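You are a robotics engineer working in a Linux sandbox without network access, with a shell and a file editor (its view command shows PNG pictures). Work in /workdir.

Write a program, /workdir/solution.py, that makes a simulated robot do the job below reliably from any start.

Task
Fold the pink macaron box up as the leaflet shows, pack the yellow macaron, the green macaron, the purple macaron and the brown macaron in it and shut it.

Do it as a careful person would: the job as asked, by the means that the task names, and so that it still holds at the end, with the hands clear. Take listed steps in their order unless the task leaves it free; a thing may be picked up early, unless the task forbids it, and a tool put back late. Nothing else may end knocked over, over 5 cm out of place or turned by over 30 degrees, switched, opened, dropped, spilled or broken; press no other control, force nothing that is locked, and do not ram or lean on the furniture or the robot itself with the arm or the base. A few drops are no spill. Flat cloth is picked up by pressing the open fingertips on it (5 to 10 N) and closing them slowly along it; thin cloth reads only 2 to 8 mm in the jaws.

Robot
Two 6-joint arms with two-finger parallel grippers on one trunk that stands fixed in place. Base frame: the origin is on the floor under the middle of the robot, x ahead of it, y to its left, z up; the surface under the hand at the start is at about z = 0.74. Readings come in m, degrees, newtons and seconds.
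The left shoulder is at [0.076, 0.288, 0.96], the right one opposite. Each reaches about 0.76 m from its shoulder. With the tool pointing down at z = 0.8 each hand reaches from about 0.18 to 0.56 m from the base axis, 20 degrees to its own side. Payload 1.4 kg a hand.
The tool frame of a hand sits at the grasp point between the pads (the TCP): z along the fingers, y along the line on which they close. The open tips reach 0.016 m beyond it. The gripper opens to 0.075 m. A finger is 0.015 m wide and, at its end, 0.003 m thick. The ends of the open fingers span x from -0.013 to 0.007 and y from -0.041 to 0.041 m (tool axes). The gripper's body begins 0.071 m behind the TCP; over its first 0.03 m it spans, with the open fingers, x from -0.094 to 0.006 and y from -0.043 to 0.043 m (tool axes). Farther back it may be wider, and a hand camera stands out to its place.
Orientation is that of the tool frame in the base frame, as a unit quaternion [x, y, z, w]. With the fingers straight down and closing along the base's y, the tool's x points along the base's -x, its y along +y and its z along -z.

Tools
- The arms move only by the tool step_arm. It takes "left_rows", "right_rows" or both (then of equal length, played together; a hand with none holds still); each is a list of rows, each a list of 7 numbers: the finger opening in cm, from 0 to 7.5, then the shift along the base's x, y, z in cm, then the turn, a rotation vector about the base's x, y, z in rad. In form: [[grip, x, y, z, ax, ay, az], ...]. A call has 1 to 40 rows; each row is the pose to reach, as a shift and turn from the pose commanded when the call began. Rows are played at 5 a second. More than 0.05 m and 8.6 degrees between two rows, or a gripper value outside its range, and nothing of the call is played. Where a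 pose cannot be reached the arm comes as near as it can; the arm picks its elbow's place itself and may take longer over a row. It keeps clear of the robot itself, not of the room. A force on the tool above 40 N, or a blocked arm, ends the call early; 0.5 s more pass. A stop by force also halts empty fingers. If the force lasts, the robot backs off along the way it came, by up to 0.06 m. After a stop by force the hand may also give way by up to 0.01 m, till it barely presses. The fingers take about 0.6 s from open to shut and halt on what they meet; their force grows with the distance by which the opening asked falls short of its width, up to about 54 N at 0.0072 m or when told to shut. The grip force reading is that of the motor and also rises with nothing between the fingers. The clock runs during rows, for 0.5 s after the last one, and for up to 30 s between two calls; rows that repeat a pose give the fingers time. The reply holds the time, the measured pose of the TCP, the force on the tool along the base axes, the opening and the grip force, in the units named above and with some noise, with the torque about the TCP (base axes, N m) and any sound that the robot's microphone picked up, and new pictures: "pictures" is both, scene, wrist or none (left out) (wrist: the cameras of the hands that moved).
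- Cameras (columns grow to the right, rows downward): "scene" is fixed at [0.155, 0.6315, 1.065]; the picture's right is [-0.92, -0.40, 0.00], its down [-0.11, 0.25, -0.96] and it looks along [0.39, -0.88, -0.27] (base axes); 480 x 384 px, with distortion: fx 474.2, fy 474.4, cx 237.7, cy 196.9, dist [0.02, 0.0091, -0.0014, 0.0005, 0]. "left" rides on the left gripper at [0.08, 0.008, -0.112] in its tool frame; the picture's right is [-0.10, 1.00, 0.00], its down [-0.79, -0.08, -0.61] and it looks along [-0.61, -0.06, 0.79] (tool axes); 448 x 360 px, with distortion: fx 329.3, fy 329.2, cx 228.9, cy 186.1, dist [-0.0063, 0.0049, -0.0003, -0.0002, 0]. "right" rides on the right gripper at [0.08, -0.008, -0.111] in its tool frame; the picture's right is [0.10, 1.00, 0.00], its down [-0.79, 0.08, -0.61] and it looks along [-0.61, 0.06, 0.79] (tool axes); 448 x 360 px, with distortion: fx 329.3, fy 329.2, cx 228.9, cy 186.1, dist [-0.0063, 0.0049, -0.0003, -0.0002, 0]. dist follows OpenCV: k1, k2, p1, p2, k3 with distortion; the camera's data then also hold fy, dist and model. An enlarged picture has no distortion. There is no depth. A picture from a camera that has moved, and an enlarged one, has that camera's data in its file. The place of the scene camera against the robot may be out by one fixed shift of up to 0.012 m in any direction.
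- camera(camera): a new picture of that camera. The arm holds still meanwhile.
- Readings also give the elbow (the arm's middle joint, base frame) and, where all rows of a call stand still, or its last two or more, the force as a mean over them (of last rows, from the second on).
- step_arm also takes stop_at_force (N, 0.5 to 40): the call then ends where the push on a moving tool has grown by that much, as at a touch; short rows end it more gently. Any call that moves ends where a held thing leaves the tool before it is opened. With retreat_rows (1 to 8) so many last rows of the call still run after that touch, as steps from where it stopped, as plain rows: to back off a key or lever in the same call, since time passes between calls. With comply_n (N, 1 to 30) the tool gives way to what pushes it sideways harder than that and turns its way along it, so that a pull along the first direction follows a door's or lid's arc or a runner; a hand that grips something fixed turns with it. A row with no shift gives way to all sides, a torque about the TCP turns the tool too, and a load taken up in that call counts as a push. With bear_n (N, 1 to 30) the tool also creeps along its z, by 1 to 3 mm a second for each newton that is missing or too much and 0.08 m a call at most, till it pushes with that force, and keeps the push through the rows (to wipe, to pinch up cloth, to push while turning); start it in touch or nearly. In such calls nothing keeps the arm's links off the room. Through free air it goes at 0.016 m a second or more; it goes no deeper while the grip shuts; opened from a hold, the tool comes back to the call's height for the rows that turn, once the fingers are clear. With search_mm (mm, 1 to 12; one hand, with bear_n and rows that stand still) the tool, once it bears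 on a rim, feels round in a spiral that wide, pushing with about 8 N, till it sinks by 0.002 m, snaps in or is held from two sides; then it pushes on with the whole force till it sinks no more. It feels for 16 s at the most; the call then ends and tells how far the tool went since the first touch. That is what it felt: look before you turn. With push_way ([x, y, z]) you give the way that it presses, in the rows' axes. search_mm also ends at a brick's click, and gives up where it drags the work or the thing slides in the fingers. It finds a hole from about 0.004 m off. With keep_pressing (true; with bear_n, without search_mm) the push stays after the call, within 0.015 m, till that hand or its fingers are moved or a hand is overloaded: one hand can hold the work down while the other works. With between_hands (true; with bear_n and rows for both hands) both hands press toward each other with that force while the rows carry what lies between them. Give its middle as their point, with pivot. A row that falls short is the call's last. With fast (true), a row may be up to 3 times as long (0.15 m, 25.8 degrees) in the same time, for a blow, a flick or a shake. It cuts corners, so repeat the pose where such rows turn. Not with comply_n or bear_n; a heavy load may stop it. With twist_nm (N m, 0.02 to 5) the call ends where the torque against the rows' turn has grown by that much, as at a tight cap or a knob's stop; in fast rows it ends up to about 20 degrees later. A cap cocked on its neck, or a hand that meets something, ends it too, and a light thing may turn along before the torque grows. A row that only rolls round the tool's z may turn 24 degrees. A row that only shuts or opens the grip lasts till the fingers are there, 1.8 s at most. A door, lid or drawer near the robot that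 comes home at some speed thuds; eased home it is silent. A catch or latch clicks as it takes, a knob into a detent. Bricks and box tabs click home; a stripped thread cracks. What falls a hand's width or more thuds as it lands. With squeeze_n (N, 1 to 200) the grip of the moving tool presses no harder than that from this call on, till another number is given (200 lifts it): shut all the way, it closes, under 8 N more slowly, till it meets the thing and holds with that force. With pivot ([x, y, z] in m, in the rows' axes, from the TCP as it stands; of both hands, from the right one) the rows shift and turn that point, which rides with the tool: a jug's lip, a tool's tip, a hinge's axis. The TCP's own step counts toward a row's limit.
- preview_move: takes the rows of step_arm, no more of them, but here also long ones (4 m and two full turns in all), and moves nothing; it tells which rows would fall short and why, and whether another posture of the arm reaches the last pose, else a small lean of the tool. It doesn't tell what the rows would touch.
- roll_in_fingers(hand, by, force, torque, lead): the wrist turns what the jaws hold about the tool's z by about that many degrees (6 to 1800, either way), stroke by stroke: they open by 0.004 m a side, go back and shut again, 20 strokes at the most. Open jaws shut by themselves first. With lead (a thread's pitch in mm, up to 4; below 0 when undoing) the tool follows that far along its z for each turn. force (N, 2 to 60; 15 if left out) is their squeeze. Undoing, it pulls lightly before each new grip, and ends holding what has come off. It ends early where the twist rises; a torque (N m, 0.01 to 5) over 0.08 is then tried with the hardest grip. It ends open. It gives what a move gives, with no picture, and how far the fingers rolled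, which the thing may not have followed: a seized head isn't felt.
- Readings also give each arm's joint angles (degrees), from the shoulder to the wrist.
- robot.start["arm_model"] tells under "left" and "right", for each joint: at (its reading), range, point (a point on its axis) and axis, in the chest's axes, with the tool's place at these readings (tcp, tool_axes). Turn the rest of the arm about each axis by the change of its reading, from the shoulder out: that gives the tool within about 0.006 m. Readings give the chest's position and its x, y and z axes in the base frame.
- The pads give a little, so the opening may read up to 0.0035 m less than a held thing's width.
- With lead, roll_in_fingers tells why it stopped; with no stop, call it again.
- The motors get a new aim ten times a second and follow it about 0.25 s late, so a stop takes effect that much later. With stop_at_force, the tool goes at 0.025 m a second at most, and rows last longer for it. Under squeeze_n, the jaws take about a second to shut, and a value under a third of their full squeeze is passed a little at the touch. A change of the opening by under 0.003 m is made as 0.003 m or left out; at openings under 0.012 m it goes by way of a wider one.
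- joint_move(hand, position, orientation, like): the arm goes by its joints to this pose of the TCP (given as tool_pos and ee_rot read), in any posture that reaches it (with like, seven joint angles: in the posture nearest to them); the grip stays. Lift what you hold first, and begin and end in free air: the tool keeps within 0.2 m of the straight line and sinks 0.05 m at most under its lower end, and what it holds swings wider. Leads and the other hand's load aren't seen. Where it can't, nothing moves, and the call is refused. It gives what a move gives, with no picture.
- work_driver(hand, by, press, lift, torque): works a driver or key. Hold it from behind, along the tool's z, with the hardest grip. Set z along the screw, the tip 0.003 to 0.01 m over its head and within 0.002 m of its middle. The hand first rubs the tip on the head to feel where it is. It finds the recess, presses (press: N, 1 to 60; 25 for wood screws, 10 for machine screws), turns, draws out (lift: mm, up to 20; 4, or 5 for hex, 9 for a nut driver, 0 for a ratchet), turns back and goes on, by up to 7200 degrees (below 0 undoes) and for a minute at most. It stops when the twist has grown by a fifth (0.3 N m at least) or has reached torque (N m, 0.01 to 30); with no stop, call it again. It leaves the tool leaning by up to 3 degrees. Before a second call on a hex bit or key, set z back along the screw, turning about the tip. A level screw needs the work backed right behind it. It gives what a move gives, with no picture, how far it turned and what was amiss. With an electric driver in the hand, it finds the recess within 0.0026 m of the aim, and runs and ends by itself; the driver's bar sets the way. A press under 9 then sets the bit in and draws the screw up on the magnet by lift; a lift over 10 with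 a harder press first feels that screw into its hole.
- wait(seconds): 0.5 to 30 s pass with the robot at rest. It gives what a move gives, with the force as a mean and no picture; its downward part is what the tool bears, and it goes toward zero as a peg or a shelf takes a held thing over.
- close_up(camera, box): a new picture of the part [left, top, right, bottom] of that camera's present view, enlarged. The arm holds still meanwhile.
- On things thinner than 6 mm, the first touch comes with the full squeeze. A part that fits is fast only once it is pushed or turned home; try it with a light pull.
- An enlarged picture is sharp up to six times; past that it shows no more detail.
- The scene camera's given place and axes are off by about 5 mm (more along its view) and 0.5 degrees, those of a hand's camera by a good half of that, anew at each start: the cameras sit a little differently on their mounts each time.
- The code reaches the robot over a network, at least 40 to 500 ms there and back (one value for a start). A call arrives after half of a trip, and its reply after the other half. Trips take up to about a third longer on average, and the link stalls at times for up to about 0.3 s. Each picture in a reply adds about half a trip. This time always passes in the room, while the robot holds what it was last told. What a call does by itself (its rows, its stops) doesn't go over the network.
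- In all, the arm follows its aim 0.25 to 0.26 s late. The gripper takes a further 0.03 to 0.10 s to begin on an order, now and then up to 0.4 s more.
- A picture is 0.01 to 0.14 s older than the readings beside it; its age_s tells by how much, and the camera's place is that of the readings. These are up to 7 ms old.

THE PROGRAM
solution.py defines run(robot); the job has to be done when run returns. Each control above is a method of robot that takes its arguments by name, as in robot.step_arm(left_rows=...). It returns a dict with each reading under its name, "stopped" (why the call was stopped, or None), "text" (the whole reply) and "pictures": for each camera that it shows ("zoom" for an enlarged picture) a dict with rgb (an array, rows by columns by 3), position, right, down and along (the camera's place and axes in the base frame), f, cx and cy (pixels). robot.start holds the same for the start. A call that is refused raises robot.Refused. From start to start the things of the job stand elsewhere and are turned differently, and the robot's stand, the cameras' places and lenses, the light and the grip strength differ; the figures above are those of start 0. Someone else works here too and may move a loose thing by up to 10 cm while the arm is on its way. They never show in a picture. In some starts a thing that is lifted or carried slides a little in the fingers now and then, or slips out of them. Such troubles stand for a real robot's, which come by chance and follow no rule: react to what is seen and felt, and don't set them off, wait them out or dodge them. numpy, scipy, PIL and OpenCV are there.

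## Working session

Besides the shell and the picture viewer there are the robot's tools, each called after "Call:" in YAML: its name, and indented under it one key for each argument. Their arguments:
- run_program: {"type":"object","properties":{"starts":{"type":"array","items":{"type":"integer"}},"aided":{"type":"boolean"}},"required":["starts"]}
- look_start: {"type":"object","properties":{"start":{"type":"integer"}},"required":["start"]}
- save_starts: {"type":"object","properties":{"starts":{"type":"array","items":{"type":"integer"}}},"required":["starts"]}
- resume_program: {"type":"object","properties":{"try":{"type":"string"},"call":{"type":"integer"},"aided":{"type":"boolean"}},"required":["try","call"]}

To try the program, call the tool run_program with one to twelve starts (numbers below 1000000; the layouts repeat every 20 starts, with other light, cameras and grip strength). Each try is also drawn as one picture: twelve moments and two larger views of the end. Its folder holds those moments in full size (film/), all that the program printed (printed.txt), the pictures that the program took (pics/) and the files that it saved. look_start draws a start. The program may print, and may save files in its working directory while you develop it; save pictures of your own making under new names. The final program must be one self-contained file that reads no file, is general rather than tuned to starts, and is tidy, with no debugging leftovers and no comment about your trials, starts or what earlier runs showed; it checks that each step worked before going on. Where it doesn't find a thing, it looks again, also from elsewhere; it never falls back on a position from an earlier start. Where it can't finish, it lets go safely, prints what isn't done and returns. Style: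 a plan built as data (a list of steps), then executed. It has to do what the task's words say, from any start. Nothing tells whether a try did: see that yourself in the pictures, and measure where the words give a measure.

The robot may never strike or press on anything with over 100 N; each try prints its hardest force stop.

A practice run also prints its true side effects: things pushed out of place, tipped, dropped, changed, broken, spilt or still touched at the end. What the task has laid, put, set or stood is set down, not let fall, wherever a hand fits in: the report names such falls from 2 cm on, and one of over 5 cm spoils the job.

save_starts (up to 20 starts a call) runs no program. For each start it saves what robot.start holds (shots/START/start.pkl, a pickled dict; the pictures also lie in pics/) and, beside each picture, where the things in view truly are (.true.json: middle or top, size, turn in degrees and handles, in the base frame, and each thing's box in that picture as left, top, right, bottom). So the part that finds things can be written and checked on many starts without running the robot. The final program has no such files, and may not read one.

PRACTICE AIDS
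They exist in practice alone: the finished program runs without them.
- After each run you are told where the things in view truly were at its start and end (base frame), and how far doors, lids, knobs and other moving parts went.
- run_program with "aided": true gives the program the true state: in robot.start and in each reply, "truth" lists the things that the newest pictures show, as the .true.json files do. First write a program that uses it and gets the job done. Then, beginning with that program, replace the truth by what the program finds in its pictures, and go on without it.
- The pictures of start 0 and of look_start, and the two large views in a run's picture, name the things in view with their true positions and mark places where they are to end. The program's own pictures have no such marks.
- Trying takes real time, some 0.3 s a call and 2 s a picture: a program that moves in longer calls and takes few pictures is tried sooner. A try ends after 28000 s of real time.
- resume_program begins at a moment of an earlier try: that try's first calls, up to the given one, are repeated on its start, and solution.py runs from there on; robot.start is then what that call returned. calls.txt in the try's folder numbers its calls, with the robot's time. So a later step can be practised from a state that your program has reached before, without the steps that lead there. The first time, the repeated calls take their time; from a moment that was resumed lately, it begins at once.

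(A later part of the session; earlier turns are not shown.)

```bash
cd /workdir; ls; ls dev; cat dev/mk; cat dev/lib2.py
```

```text
dev
pics
runs
shots
solution.py
start0
cal2.py
clr.py
clr2.py
clr3.py
dry.py
e1.py
e10.py
e11.py
e12.py
e13.py
e14.py
e15.py
e16.py
e17.py
e18.py
e19.py
e2.py
e3.py
e4.py
e5.py
e6.py
e7.py
e8.py
e9.py
idf.py
idk.py
kin0.py
lib0.py
lib1.py
lib2.py
mg.py
mk
ops.py
pan.py
pr
sheet.py
vis0.py
#!/bin/bash
# RES="023 49" ./mk files...
cd /workdir/dev
python3 - $RES > /tmp/state.py <<'P'
import sys,pickle,glob
print('STATE=',repr(pickle.dumps(pickle.load(open(glob.glob(f'/workdir/runs/{sys.argv[1]}*')[0]+'/states.pkl','rb'))[int(sys.argv[2])])) if len(sys.argv)>1 else None)
P
cat /tmp/state.py cal2.py lib2.py "$@" > ../solution.py; OMP_NUM_THREADS=1 python3 dry.py 2>&1 | tail -${N:-12}
import numpy as np, cv2, pickle, re
from scipy.spatial.transform import Rotation as Rot
np.set_printoptions(precision=1,suppress=True,linewidth=170)
DOWN=np.diag([-1.,1.,-1.]); J=[0,1,3,4,5,6]
def rv(v):
    t=np.sqrt(v[0]**2+v[1]**2+v[2]**2)
    if t<1e-12: return np.eye(3)
    K=np.array([[0,-v[2],v[1]],[v[2],0,-v[0]],[-v[1],v[0],0]])/t; return np.eye(3)+np.sin(t)*K+(1-np.cos(t))*K@K
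def Rx(d): return rv([np.radians(d),0,0])
def Ry(d): return rv([0,np.radians(d),0])
def Rz(d): return rv([0,0,np.radians(d)])
def logR(R): return cv2.Rodrigues(R)[0].ravel() if np.trace(R)<2.9999 else np.array([R[2,1]-R[1,2],R[0,2]-R[2,0],R[1,0]-R[0,1]])/2
def ori(yaw,lu=0,lv=0):
    "hand's top leans to +u by lu, to +v by lv"
    return rv(np.radians([-lv,lu,0]))@Rz(yaw)@DOWN
def cross(a,b): return np.stack([a[...,1]*b[...,2]-a[...,2]*b[...,1],a[...,2]*b[...,0]-a[...,0]*b[...,2],a[...,0]*b[...,1]-a[...,1]*b[...,0]],-1)
class Chain:
    def __init__(s,m,chest=(0,0,0.96)):
        s.at=np.radians(np.array(m['at'])[J]); s.pt=(np.array(m['point'])[J]+chest)*1000; s.ax=np.array(m['axis'])[J]; s.ax/=np.linalg.norm(s.ax,axis=1)[:,None]
        s.tcp=(np.array(m['tcp'])+chest)*1000; u,_,v=np.linalg.svd(np.array(m['tool_axes']).T); s.R=u@v
        s.lim=np.radians(np.array(m['range'])[J])
    def fk(s,q):
        R=np.eye(3);t=np.zeros(3);P=[];A=[]
        for p,a,d in zip(s.pt,s.ax,q-s.at):
            P.append(R@p+t);A.append(R@a); E=rv(a*d); t=t+R@(p-E@p); R=R@E
        return R@s.tcp+t,R@s.R,np.array(P),np.array(A)
    def ik(s,p,R,q):
        q=np.array(q,float)
        for _ in range(40):
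            t,Q,P,A=s.fk(q); e=np.r_[p-t,logR(R@Q.T)*150]
            if abs(e).max()<1e-2: break
            Jm=np.vstack([cross(A,t-P).T,A.T*150]); d=np.linalg.solve(Jm.T@Jm+np.eye(6),Jm.T@e); q+=d*min(1,0.4/abs(d).max())
        return q
    def grav(s,q):
        t,R,P,A=s.fk(q)
        C=np.array([P[0],(P[1]+P[2])/2,(P[2]+P[3])/2,(P[3]+P[4])/2,P[5],P[5]+R[:,2]*30]); m=np.array([0,1.47,.98,.47,.4,.65])
        M=np.cumsum(m[::-1])[::-1]; S=np.cumsum((m[:,None]*C)[::-1],0)[::-1]-M[:,None]*P
        return (cross(S,np.array([0,0,-9.81e-3]))*A).sum(1)
G0=np.array([0,8,4.7,0,0,0])

SERVO=1/np.array([350,350,300,25,22,12.]); PLAY=np.radians([.08,.28,.16,.46,.43,.55])
class Arm:
    def __init__(s,name,start,cal):
        s.h=name; s.ch=Chain(cal['model'][name]); s.__dict__.update(cal[name]); s.read(start)
        s.g=start[name+'_grip_width']*1000; s.tip=np.array([0,0,16.]); s.reset(s.q); s.frame=(np.zeros(3),np.eye(3))
    def reset(s,q): s.qd=s.qc=q; s.sgn=np.zeros(6); s.f=np.zeros(3)
    def read(s,r):
        s.p=np.array(r[s.h+'_tool_pos'])*1000; s.R=Rot.from_quat(r[s.h+'_ee_rot']).as_matrix(); s.F=np.array(r.get(s.h+'_mean force',r[s.h+'_force'])); s.M=np.array(r[s.h+'_moment'])
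        s.q=s.ch.ik(s.p,s.R,np.radians(np.array(r[s.h+'_joint angles'])[J])); s.w=r[s.h+'_grip_width']*1000
    def dq(s,q): return s.off+s.sag*(s.ch.grav(q)-G0)
    def base(s): return s.Bt+s.BR@s.frame[0],s.BR@s.frame[1]
    def true(s,q,tip=None):
        Bt,BR=s.base(); t,R,_,_=s.ch.fk(q+s.dq(q)); R=BR.T@R
        return BR.T@(t-Bt)+R@(s.tip if tip is None else tip),R
    def solve(s,p,R,q):
        Bt,BR=s.base(); qt=s.ch.ik(Bt+BR@(p-R@s.tip),BR@R,q+s.off)
        return qt-s.dq(qt-s.off)
    def give(s,q,f):
        t,R,P,A=s.ch.fk(q); return (SERVO+abs(s.sag))*(cross(A,t+R@s.tip-P)@(s.base()[1]@f))/1000
    def load(s):
        t,R,P,A=s.ch.fk(s.q); return -(cross(A[1],t-P[1])@s.F/1000+A[1]@s.M)
    def felt(s):
        "force the tip exerts, and where the tip then is"
        t,R,P,A=s.ch.fk(s.q); tau=-(cross(A,t-P)@s.F/1000+A@s.M); Jt=cross(A,t+R@s.tip-P)@s.base()[1]/1000
        w=1/np.array([.4,.6,.6,.15,.13,.1]); f=np.linalg.lstsq(Jt*w[:,None],(tau-FRIC*s.sgn)*w,rcond=None)[0]
        return f,s.true(s.q-abs(s.sag)*(Jt@f))[0],tau
FRIC=np.array([.49,0,.84,.2,.165,.115])
class Short(Exception): pass
class Bot:
    def __init__(s,robot,cal):
        s.robot=robot; s.r=robot.start; s.log=[]; s.n=0; s.truth={}; s.note(s.r); s.scene=cal['scene']; s.cal=cal
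        s.L=Arm('left',s.r,cal); s.R=Arm('right',s.r,cal); s.arms={'L':s.L,'R':s.R}; s.frame=(np.zeros(3),np.eye(3)); s.states={}; s.mem={}
        if STATE:
            st=pickle.loads(STATE); s.n=st['n']; s.frame=s.L.frame=s.R.frame=st['frame']; s.truth=dict(st['truth'],**s.truth); s.mem=st['mem']
            for h in 'LR': s.arms[h].__dict__.update(st[h])
    def stash(s):
        import copy
        s.states[s.n]=copy.deepcopy(dict(n=s.n,frame=s.frame,truth=s.truth,mem=s.mem,**{h:{k:getattr(a,k) for k in('qd','qc','sgn','f','g','tip')} for h,a in s.arms.items()}))
    def note(s,r):
        s.fresh={}
        for t in r.get('truth') or []: k=t['name'].replace('pink macaron box','').strip() or 'box'; s.truth[k]=s.fresh[k]=t
    def call(s,name,**kw):
        s.stash(); r=getattr(s.robot,name)(**kw); s.n+=1
        if 'left_tool_pos' in r:
            s.r=r; s.L.read(r); s.R.read(r)
        s.note(r)
        ex=[l for l in r['text'].split('\n') if l and not l.startswith(('t:','left_','right_','chest','left joints','right joints','stops so far'))]
        if ex and name not in('camera','close_up'): print('   !',s.n,' | '.join(ex)[:260])
        return r
    def plan(s,a,pts,step,ang):
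        lim=None;out=[];q=a.qd;(p,R),g,f,sg=a.true(q),a.g,a.f,a.sgn
        for w in pts:
            w=list(w)+[None]*3
            P=p if w[0] is None else np.array(w[0],float); Q=R if w[1] is None else w[1]; G=g if w[2] is None else w[2]; F=np.zeros(3) if w[3] is None else np.array(w[3],float); d=logR(Q@R.T)
            n=max(1,int(np.ceil(max(np.linalg.norm(P-p)/step,np.degrees(np.linalg.norm(d))/ang,np.linalg.norm(F-f)/4)-1e-2)))
            for i in range(1,n+1):
                k=i/n; qn=a.solve(p+(P-p)*k,rv(d*k)@R,q); sg=np.clip(sg+(qn-q)/np.radians(.04),-1,1); q=qn; fk=f+(F-f)*k
                out.append(dict(qd=q,sgn=sg,f=fk,g=g+(G-g)*k,qc=q+PLAY*sg+a.give(q,fk)))
                if (q<a.ch.lim[:,0]).any() or (q>a.ch.lim[:,1]).any(): lim=q
            p,R,g,f=P,Q,G,F
        if lim is not None: print('LIMIT',a.h,np.degrees(lim))
        return out
    def go(s,step=25,ang=7,hold=1,**kw):
        paths={s.arms[h]:s.plan(s.arms[h],kw.pop(h),step,ang) for h in 'LR' if h in kw}
        n=max(len(v) for v in paths.values())+hold
        for v in paths.values(): v+=[v[-1]]*(n-len(v))
        fine={a:[] for a in paths}
        for i in range(n):
            m=1
            for a,v in paths.items():
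                (p,R),(P,Q)=a.ch.fk(v[i-1]['qc'] if i else a.qc)[:2],a.ch.fk(v[i]['qc'])[:2]; m=max(m,int(np.ceil(max(np.linalg.norm(P-p)/46,np.degrees(np.linalg.norm(logR(Q@R.T)))/8.2))))
            for a,v in paths.items():
                q=v[i-1]['qc'] if i else a.qc; fine[a]+=[dict(v[i],qc=q+(v[i]['qc']-q)*k/m) for k in range(1,m+1)]
        paths=fine; n=len(fine[a]); i=0; tries=0
        while i<n:
            args={}
            for a,v in paths.items():
                cp,cR=a.ch.fk(a.qc)[:2]; T=[a.ch.fk(x['qc'])[:2] for x in v[i:i+40]]
                args[a.h+'_rows']=[[float(np.clip(x['g'],0,75))/10,*((p-cp)/10).tolist(),*logR(R@cR.T).tolist()] for (p,R),x in zip(T,v[i:i+40])]
            r=s.call('step_arm',**args,**kw)
            if r['stopped'] and 'left the tool' in r['text'] and tries<3:
                tries+=1; i+=int(re.search(r'stopped in row (\d+)',r['text']).group(1))-1
                for a in s.arms.values():
                    if a not in paths: a.reset(a.q); continue
                    a.qc=a.q; x=paths[a][i]; paths[a]=[dict(x,qc=a.q+(x['qc']-a.q)*k) for k in(.25,.5,.75)]+paths[a][i:]
                n+=3-i; i=0
                continue
            for a,v in paths.items():
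                a.__dict__.update(v[i:i+40][-1])
                if 'short' in r['text']: a.reset(a.q)
            if r['stopped']: s.L.reset(s.L.q); s.R.reset(s.R.q); raise Short
            if 'short' in r['text']: raise Short
            i+=40
        return r
    def jump(s,h,p,R):
        a=s.arms[h]; q=a.solve(np.array(p,float),R,a.q); t,Q=a.ch.fk(q)[:2]
        s.call('joint_move',hand=a.h,position=(t/1000).tolist(),orientation=Rot.from_matrix(Q).as_quat().tolist(),like=np.insert(np.degrees(q),2,0).tolist())
        a.reset(q)
    def at(s,h): a=s.arms[h]; return a.true(a.q)[0]
    def cmd(s,h): a=s.arms[h]; return a.true(a.qd)[0]
    def say(s,h,tag=''):
        for k in h:
            a=s.arms[k]; f,p,_=a.felt(); print(s.n,tag,k,'at',p,'off',p-s.cmd(k),'f',f,'ff',a.f,'w %.0f'%a.w)
    def keep(s,cam,pic,tag):
        s.log.append(dict(tag=tag,n=s.n,cam=cam,pic=pic,q={a.h:a.q for a in s.arms.values()},read={k:v for k,v in s.r.items() if k not in('pictures','text')},truth=dict(s.truth))); return pic
    def snap(s,cam,tag=''): return s.keep(cam,s.call('camera',camera=cam)['pictures'][cam],tag)
    def see(s,P=(0,0,30),size=300,tag=''):
        c=s.scene; d=(s.cal['Bt']+s.cal['BR']@(s.frame[0]+s.frame[1]@np.array(P,float)))/1000-c['position']; z=d@c['along']; u=c['cx']+c['f']*(d@c['right'])/z; v=c['cy']+c['f']*(d@c['down'])/z
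        W,H=480,384; w=min(W,size/1000*c['f']/z); hh=w*H/W
        u=np.clip(u,w/2,W-w/2); v=np.clip(v,hh/2,H-hh/2)
        s.keep('zoom',s.call('close_up',camera='scene',box=[int(x) for x in(u-w/2,v-hh/2,u+w/2,v+hh/2)])['pictures']['zoom'],tag)
        s.angles(tag)
    def pose(s):
        M={'box':(0,0),'back wall':(0,-76.5),'front wall':(0,76.5),'left side':(71.5,0),'right side':(-71.5,0)}
        k=[n for n in M if n in s.fresh]
        if len(k)<3: return None
        X=np.array([M[n] for n in k],float); Y=np.array([(s.cal['BR'].T@(np.array(s.fresh[n].get('pivot',s.fresh[n]['centre']))*1000-s.cal['Bt']))[:2] for n in k])
        x,y=X-X.mean(0),Y-Y.mean(0); R=Rz(np.degrees(np.arctan2((x[:,0]*y[:,1]-x[:,1]*y[:,0]).sum(),(x*y).sum())))
        return np.r_[Y.mean(0)-R[:2,:2]@X.mean(0),0],R
    def locate(s):
        s.call('camera',camera='scene'); s.frame=s.L.frame=s.R.frame=s.pose() or s.frame
    def angles(s,tag=''):
        p=s.pose(); o='' if p is None else 'box %.0f %.0f %.1f'%(*(s.frame[1].T@(p[0]-s.frame[0]))[:2],np.degrees(logR(p[1]@s.frame[1].T)[2]))
        print('  ',s.n,tag,o,'tilt',s.truth['box']['tilt'],' '.join(''.join(w[0] for w in k.split())+('=' if k in s.fresh else '~')+'%.0f'%t['now'] for k,t in s.truth.items() if 'now' in t and abs(t['now'])>0.6))
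    def save(s): s.stash(); pickle.dump(s.log,open('log.pkl','wb')); pickle.dump(s.states,open('states.pkl','wb'))
def run(robot):
    b=Bot(robot,CAL)
    try: main(b)
    except (Short,robot.Refused) as e: print(e); print('SHORT'); b.say('LR'); b.see()
    finally: b.save()
def touch(b,h,start,step=1.2):
    p=np.array(start,float); a=b.arms[h]; b.go(**{h:[(p+[0,0,2],)]},step=6); b.go(**{h:[(p,)]},step=1); zs=[b.at(h)[2]]; T=[a.load()]
    for i in range(10):
        p=p-[0,0,step]; b.go(**{h:[(p,)]},step=1,hold=2); zs.append(b.at(h)[2]); T.append(a.load())
        if T[-1]>1.5: break
    print('touch',h,np.array(zs),np.array(T),'cmd',p[2].round(1)); return zs[-1]
def hold(b,h,uv,R,z=3,f=14):
    b.arms[h].tip=np.array([0,0,16.]); b.go(**{h:[((*uv,z+25),R,0)]}); z0=touch(b,h,(*uv,z+6))
    b.go(**{h:[((*uv,z0),R,0,(0,0,-f))]}); b.say(h,'hold')
def letgo(b,h,up=30):
    p=b.cmd(h); b.go(**{h:[(p,),(p+[0,0,3],),(p+[0,0,up],)]},step=12)
def tipshot(b,a,tag,w=70):
    c=np.array([80,8 if a.h=='left' else -8,-112.]); s=1 if a.h=='left' else -1
    Rc=np.array([[-.1*s,1,0],[-.79,-.08*s,-.61],[-.61,-.06*s,.79]]); d=Rc@(a.tip-c); u,v=np.clip(229+329*d[0]/d[2],w/2,448-w/2),np.clip(186+329*d[1]/d[2],w*.4,360-w*.4)
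    b.keep('zoom',b.call('close_up',camera=a.h,box=[int(x) for x in(u-w/2,v-w*.4,u+w/2,v+w*.4)])['pictures']['zoom'],tag)
```

```bash
cd /workdir/dev; cat ops.py; cat pan.py; cat e12.py
```

```text
def meet(b,h,edge,n,push=3.5,hov=2.0):
    edge=np.array([*edge[:2],0.]); n=np.array([*n[:2],0.]); a=b.arms[h]
    z0=touch(b,h,edge-5*n+[0,0,7]); zc=z0+hov; log=[]
    for d,f in((-5,0),(-2,0),(1,0),(1,push*.5),(1,push)):
        for k in range(3):
            b.go(**{h:[(edge+d*n+[0,0,zc],None,None,f*n)]},step=1.5); e=b.at(h)[2]-z0-hov; log.append('%.1f/%.1f'%((b.at(h)-edge)@n,e+hov)); zc-=.6*e
            if abs(e)<.7: break
    print('meet',' '.join(log))
    b.go(**{h:[(edge+n+[0,0,zc-3],None,None,push*n)]},step=1,hold=2); b.say(h,'seated')
    return z0,zc
Z=np.array([0,0,1.])
def cs(t): return np.cos(np.radians(t)),np.sin(np.radians(t))
def other(h): return 'R' if h=='L' else 'L'
def ang(b,h,name,w=140):
    if type(b.robot).__name__=='Fake': return 10
    if name=='front':
        tipshot(b,b.arms[h],name,400); x=[b.truth[k]['now'] for k in('front wall','wall top','inner wall')]; print('    front',x); return round(sum(x),1)
    tipshot(b,b.arms[h],name,w); return b.truth[name]['now']
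def track(b,h,pts,step=3,gain=.8,lim=(30,30,6),d=None,talk=False):
    a=b.arms[h]; d=np.zeros(3) if d is None else d
    for p,*w in pts:
        b.go(**{h:[(p+d,*w)]},step=step); f,q,_=a.felt(); d=np.clip(d+gain*(p-q),-np.array(lim),lim)
        if talk: print('     track',q,'err',q-p,'f',f)
    return d
def pry(b,h,name,c,n,R,O,tip,push=16,top=34,hf=29):
    a=b.arms[h]; k=other(h); H=b.cmd(k); c=np.array([*c,0.]); n=np.array([*n,0.]); a.tip=np.array(tip,float)
    b.go(**{h:[(c+(R+7)*n+85*Z,O,75),(c+(R+7)*n+25*Z,)]})
    for att in range(3):
        z0,zc=meet(b,h,c+R*n,-n,3)
        def arc(z,f=push): S=z/R; C=np.sqrt(1-S*S); return (c+(R-1)*C*n+(z0+z)*Z,O,75,-f*C*n+(-f*S+np.interp(z,[0,14],[-3,push*.25]))*Z)
        b.go(**{h:[arc(0)],k:[(H,None,None,push*.45*n-hf*Z)]},hold=2)
        b.go(**{h:[arc(z) for z in np.r_[np.arange(.4,6,.4),np.arange(6,R*cs(top)[1],1.2)]]},step=3); m=ang(b,h,name); b.say(h+k,m)
        b.go(**{h:[arc(R*cs(top)[1],0),(c+(R+13)*n+R*.5*Z,),(c+(R+9)*n+(z0+4)*Z,),(c+(R+4)*n+(z0+2.5)*Z,)],k:[(H,None,None,-hf*Z)]},step=6); r=ang(b,h,name); print('pry',name,m,r)
        if r>5: break
    else: raise Short
    b.mem['z0']=z0
def under(b,h,name,c,n,R,f=8,lam=7):
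    c=np.array([*c,0.]); n=np.array([*n,0.]); z0=b.mem['z0']; Cl,Sl=cs(lam)
    def u(t,d,k): C,S=cs(t); return (c+(R*C+1.5*S-d*Sl)*n+(z0+1.5+R*S-1.5*C-d*Cl)*Z,None,None,-f*k*n+f*k*.3*C*Z)
    b.go(**{h:[(c+(R-2.5)*n+(z0+2.5)*Z,None,None,-f*.6*n)]},step=2)
    b.go(**{h:[u(t,d*R/48,k) for t,d,k in((15,6,.9),(22,7,1),(30,8,1),(42,10,1),(58,12,.8))]},step=3); b.say(h,ang(b,h,name))
def over(b,h,name,c,n,r,ts,f,back=True):
    c=np.array([*c,0.]); n=np.array([*n,0.]); z0=b.mem['z0']
    def p(t,r,f): C,S=cs(t); return (c+(r*C+1.5*S)*n+(z0+1.5+r*S-1.5*C)*Z,None,None,f*(-S*n+C*Z))
    track(b,h,[p(t,r,np.interp(t,[130,150],[f,f+3])) for t in ts],talk=True); b.say(h,ang(b,h,name))
    if back: b.go(**{h:[p(t,r+2,0) for t in ts[::-1] if t>85]+[(c+12*n+(r+40)*Z,)]},step=8); b.see(tag=name)
HOLD={'R':((-12,-20),ori(0,-12,-28)),'L':((-12,20),ori(0,-12,28))}
def pin(b,h):
    uv,O=HOLD[h]; b.locate(); b.arms[h].tip=np.array([0,0,16.]); b.go(**{h:[((*uv,90),O,0)]}); hold(b,h,uv,O,f=26); b.locate()
def away(b,h):
    s=1 if h=='L' else -1; p=b.cmd(h); b.go(**{h:[(p,),(p+[0,0,3],)]},step=12); b.arms[h].tip=np.array([0,0,16.]); p=b.cmd(h); b.go(**{h:[((*p[:2],max(p[2],100)),),((0,s*130,150),ori(0))]})
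def start(b): b.jump('L',(60,120,150),ori(-90)); b.jump('R',(0,-130,150),ori(0))
def side(b,s,V=35):
    name='left side' if s>0 else 'right side'; c=(s*71.5,V); n=(s,0); b.locate()
    pry(b,'L',name,c,n,48,ori(-90,s*7,30),(7,s*37.5,16)); under(b,'L',name,c,n,48); over(b,'L',name,c,n,38,(75,95,115,132,144,153,160,162),5)
def drag(b,h,d):
    H=b.cmd(h); d=np.array([*d,0.]); b.go(**{h:[(H,None,None,-8*Z),(H+d,None,None,5*d/np.linalg.norm(d)-8*Z),(H+d,None,None,-8*Z)]},step=4); b.see(tag='drag'); letgo(b,h,20)
def ear(b,h,s,end=140):
    w=1 if h=='L' else -1; name=('left ' if s>0 else 'right ')+('front' if w>0 else 'back')+' ear'; a=b.arms[h]; b.locate(); a.tip=np.array([0,0,16.]); c=np.array([s*71.5,w*73,0])
    def P(e,z=None,f=2):
        I=lambda x,y:np.interp(e,x,y); C,S=cs(e); d=np.array([-s*S,w*C,0]); m=np.array([s*C,w*S,0]); g=I([-30,30],[60,30])
        O=Rz(s*w*I([-10,30],[0,38]))@ori(-90*w,s*8,28*w)
        return (c+(z or I([40,70],[12,30]))*Z+50*d+2*m-O@[0,s*w*g/2,0],O,g,-f*m)
    b.go(**{h:[((*b.cmd(h)[:2],max(b.cmd(h)[2],90)),),P(-55,90,0),P(-55,f=0)]})
    b.go(**{h:[P(e) for e in range(-45,76,15)]},step=5); b.say(h,ang(b,h,name,200))
    O=ori(-90*w,0,28*w)
    def Q(ui,uo,v,z=33,f=0): return ((s*(ui+uo)/2,w*v,z),O,uo-ui,(0,-w*f,0))
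    b.go(**{h:[P(45,32,0),P(30,70,0),Q(62,92,125,70),Q(62,92,125)]},step=12); b.say(h,ang(b,h,name,200))
    b.go(**{h:[Q(48,88,112,f=1),Q(35,86,95,f=2),Q(33,86,78,f=2)]},step=5); b.say(h,ang(b,h,name,200))
    b.go(**{h:[Q(33,83,64,f=2),Q(37,77,53,f=2),Q(47,72,46,f=1)]},step=4,hold=3); b.say(h,ang(b,h,name,200))
    b.angles(); b.go(**{h:[Q(12,72,46),Q(12,72,52,75)]},step=8); b.see(tag=name)
def front(b):
    b.locate(); pry(b,'L','front',(0,127),(0,1),49,ori(0,-10,7),(7,37.5,16),top=52)
def front2(b):
    h='L'; z0=b.mem['z0']
    def P(t,r,d,f): C,S=cs(t); return (np.array([0,76.5+r*C,z0+r*S-d]),None,None,(0,-f,f*.3*C))
    b.go(L=[((0,173,z0+2.5),None,None,(0,-3,0))],step=2)
    b.go(L=[P(t,r,d,f) for t,r,d,f in((12,98,7,4),(25,96,10,4),(45,94,13,4),(65,93,14,3.5))],step=3); b.say('L',ang(b,h,'front'))
    b.go(L=[P(t,93,14,3) for t in(80,90)],step=3); b.say('L',ang(b,h,'front')); b.see((0,70,50))
    b.go(L=[P(t,93,14,0) for t in(75,60)]+[((0,150,90),),((0,150,110),)],step=10); ang(b,h,'front')
def front3(b):
    h='L'; b.L.tip=np.array([0,0,16.]); O=ori(0,-5,0); b.locate()
    def Q(vi,vo,z,f=(0,0)): return (np.array([-10,(vi+vo)/2,z]),O,vo-vi,(0,*f))
    def T(t,vo,f):
        C,S=cs(t); c,s=cs(t/2); v=76.5-6.8*s-33*S+1.5*C+np.interp(t,[60,100],[3,0]); return Q(v,max(v,vo),49.6+6.8*c+33*C+1.5*S,(-f*C,-f*S))
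    b.go(L=[Q(150,150,105),Q(150,150,62),Q(125,125,68,(-2,0)),Q(100,100,80,(-3,0)),T(10,0,3)],step=6); b.say('L',ang(b,h,'front')); d=None
    for t,vo,f in((35,70,5),(60,85,6),(85,88,6),(105,88,6),(120,84,5),(135,80,4),(150,78,2),(165,78,1)):
        d=track(b,h,[T(t,vo,f)],d=d,lim=(0,12,4)); b.say('L',(t,ang(b,h,'front')))
        if t in(85,135): b.see((0,60,40),220)
    b.go(L=[Q(70,77,17)],step=2,hold=4); b.say('L',ang(b,h,'front')); b.see((0,60,40),220)
    b.go(L=[Q(73,73,17)],step=2,hold=4); b.say('L',ang(b,h,'front'))
    b.go(L=[Q(60,86,17),Q(60,86,75)],step=8); ang(b,h,'front'); b.see((0,60,40),220)
def play(b,steps):
    for i,(f,*a) in enumerate(steps):
        if i<b.mem.get('next',0): continue
        b.mem['next']=i; print('== step',i,f.__name__,a[:1],'at call',b.n); f(b,*a)
    b.mem['next']=len(steps); print('== end at call',b.n)
PANEL={'far':(None,(71.5,0),(1,0)),'near':(None,(-71.5,0),(-1,0)),'back':(None,(0,-76.5),(0,-1)),'lid':('back',(0,-124.7),(0,-1)),'flap':('lid',(0,-267.8),(0,-1)),
 'far wing':('lid',(67.2,0),(1,0)),'near wing':('lid',(-67.2,0),(-1,0))}
def mul(A,B): return A[0]+A[1]@B[0],A[1]@B[1]
def about(p,R): p=np.array(p,float); return p-R@p,R
def panel(name,A):
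    if name is None: return np.zeros(3),np.eye(3)
    par,c,n=PANEL[name]; return mul(panel(par,A),about((*c,1.5),rv(np.radians(A.get(name,0))*np.array([n[1],-n[0],0]))))
def tilt(t): T=about((0,78,0),Rx(-t)); return T[0]+[0,0,min(t,3)],T[1]
END=np.array([[-1,0,0],[0,0,1],[0,1,0.]]).T
def on(name,A,t,u,v,g,turn=0,f=0,up=0,fn=0):
    p,R=mul(tilt(t),mul(panel(name,A),(np.array([u,v,1.5+up]),END@Rz(turn)))); return p,R,g,-f*R[:,2]+fn*R[:,1]
def wall(t,g=0): return (*mul(tilt(t),(np.array([0,73,20.]),DOWN)),g)
def main(b):
    play(b,[(start,),(pin,'R'),(side,1),(drag,'R',(25,0)),(pin,'R'),(side,-1),(ear,'L',-1),(ear,'L',1),(away,'L'),(away,'R'),(pin,'L'),(ear,'R',-1),(ear,'R',1),(away,'R'),(away,'L')])
```

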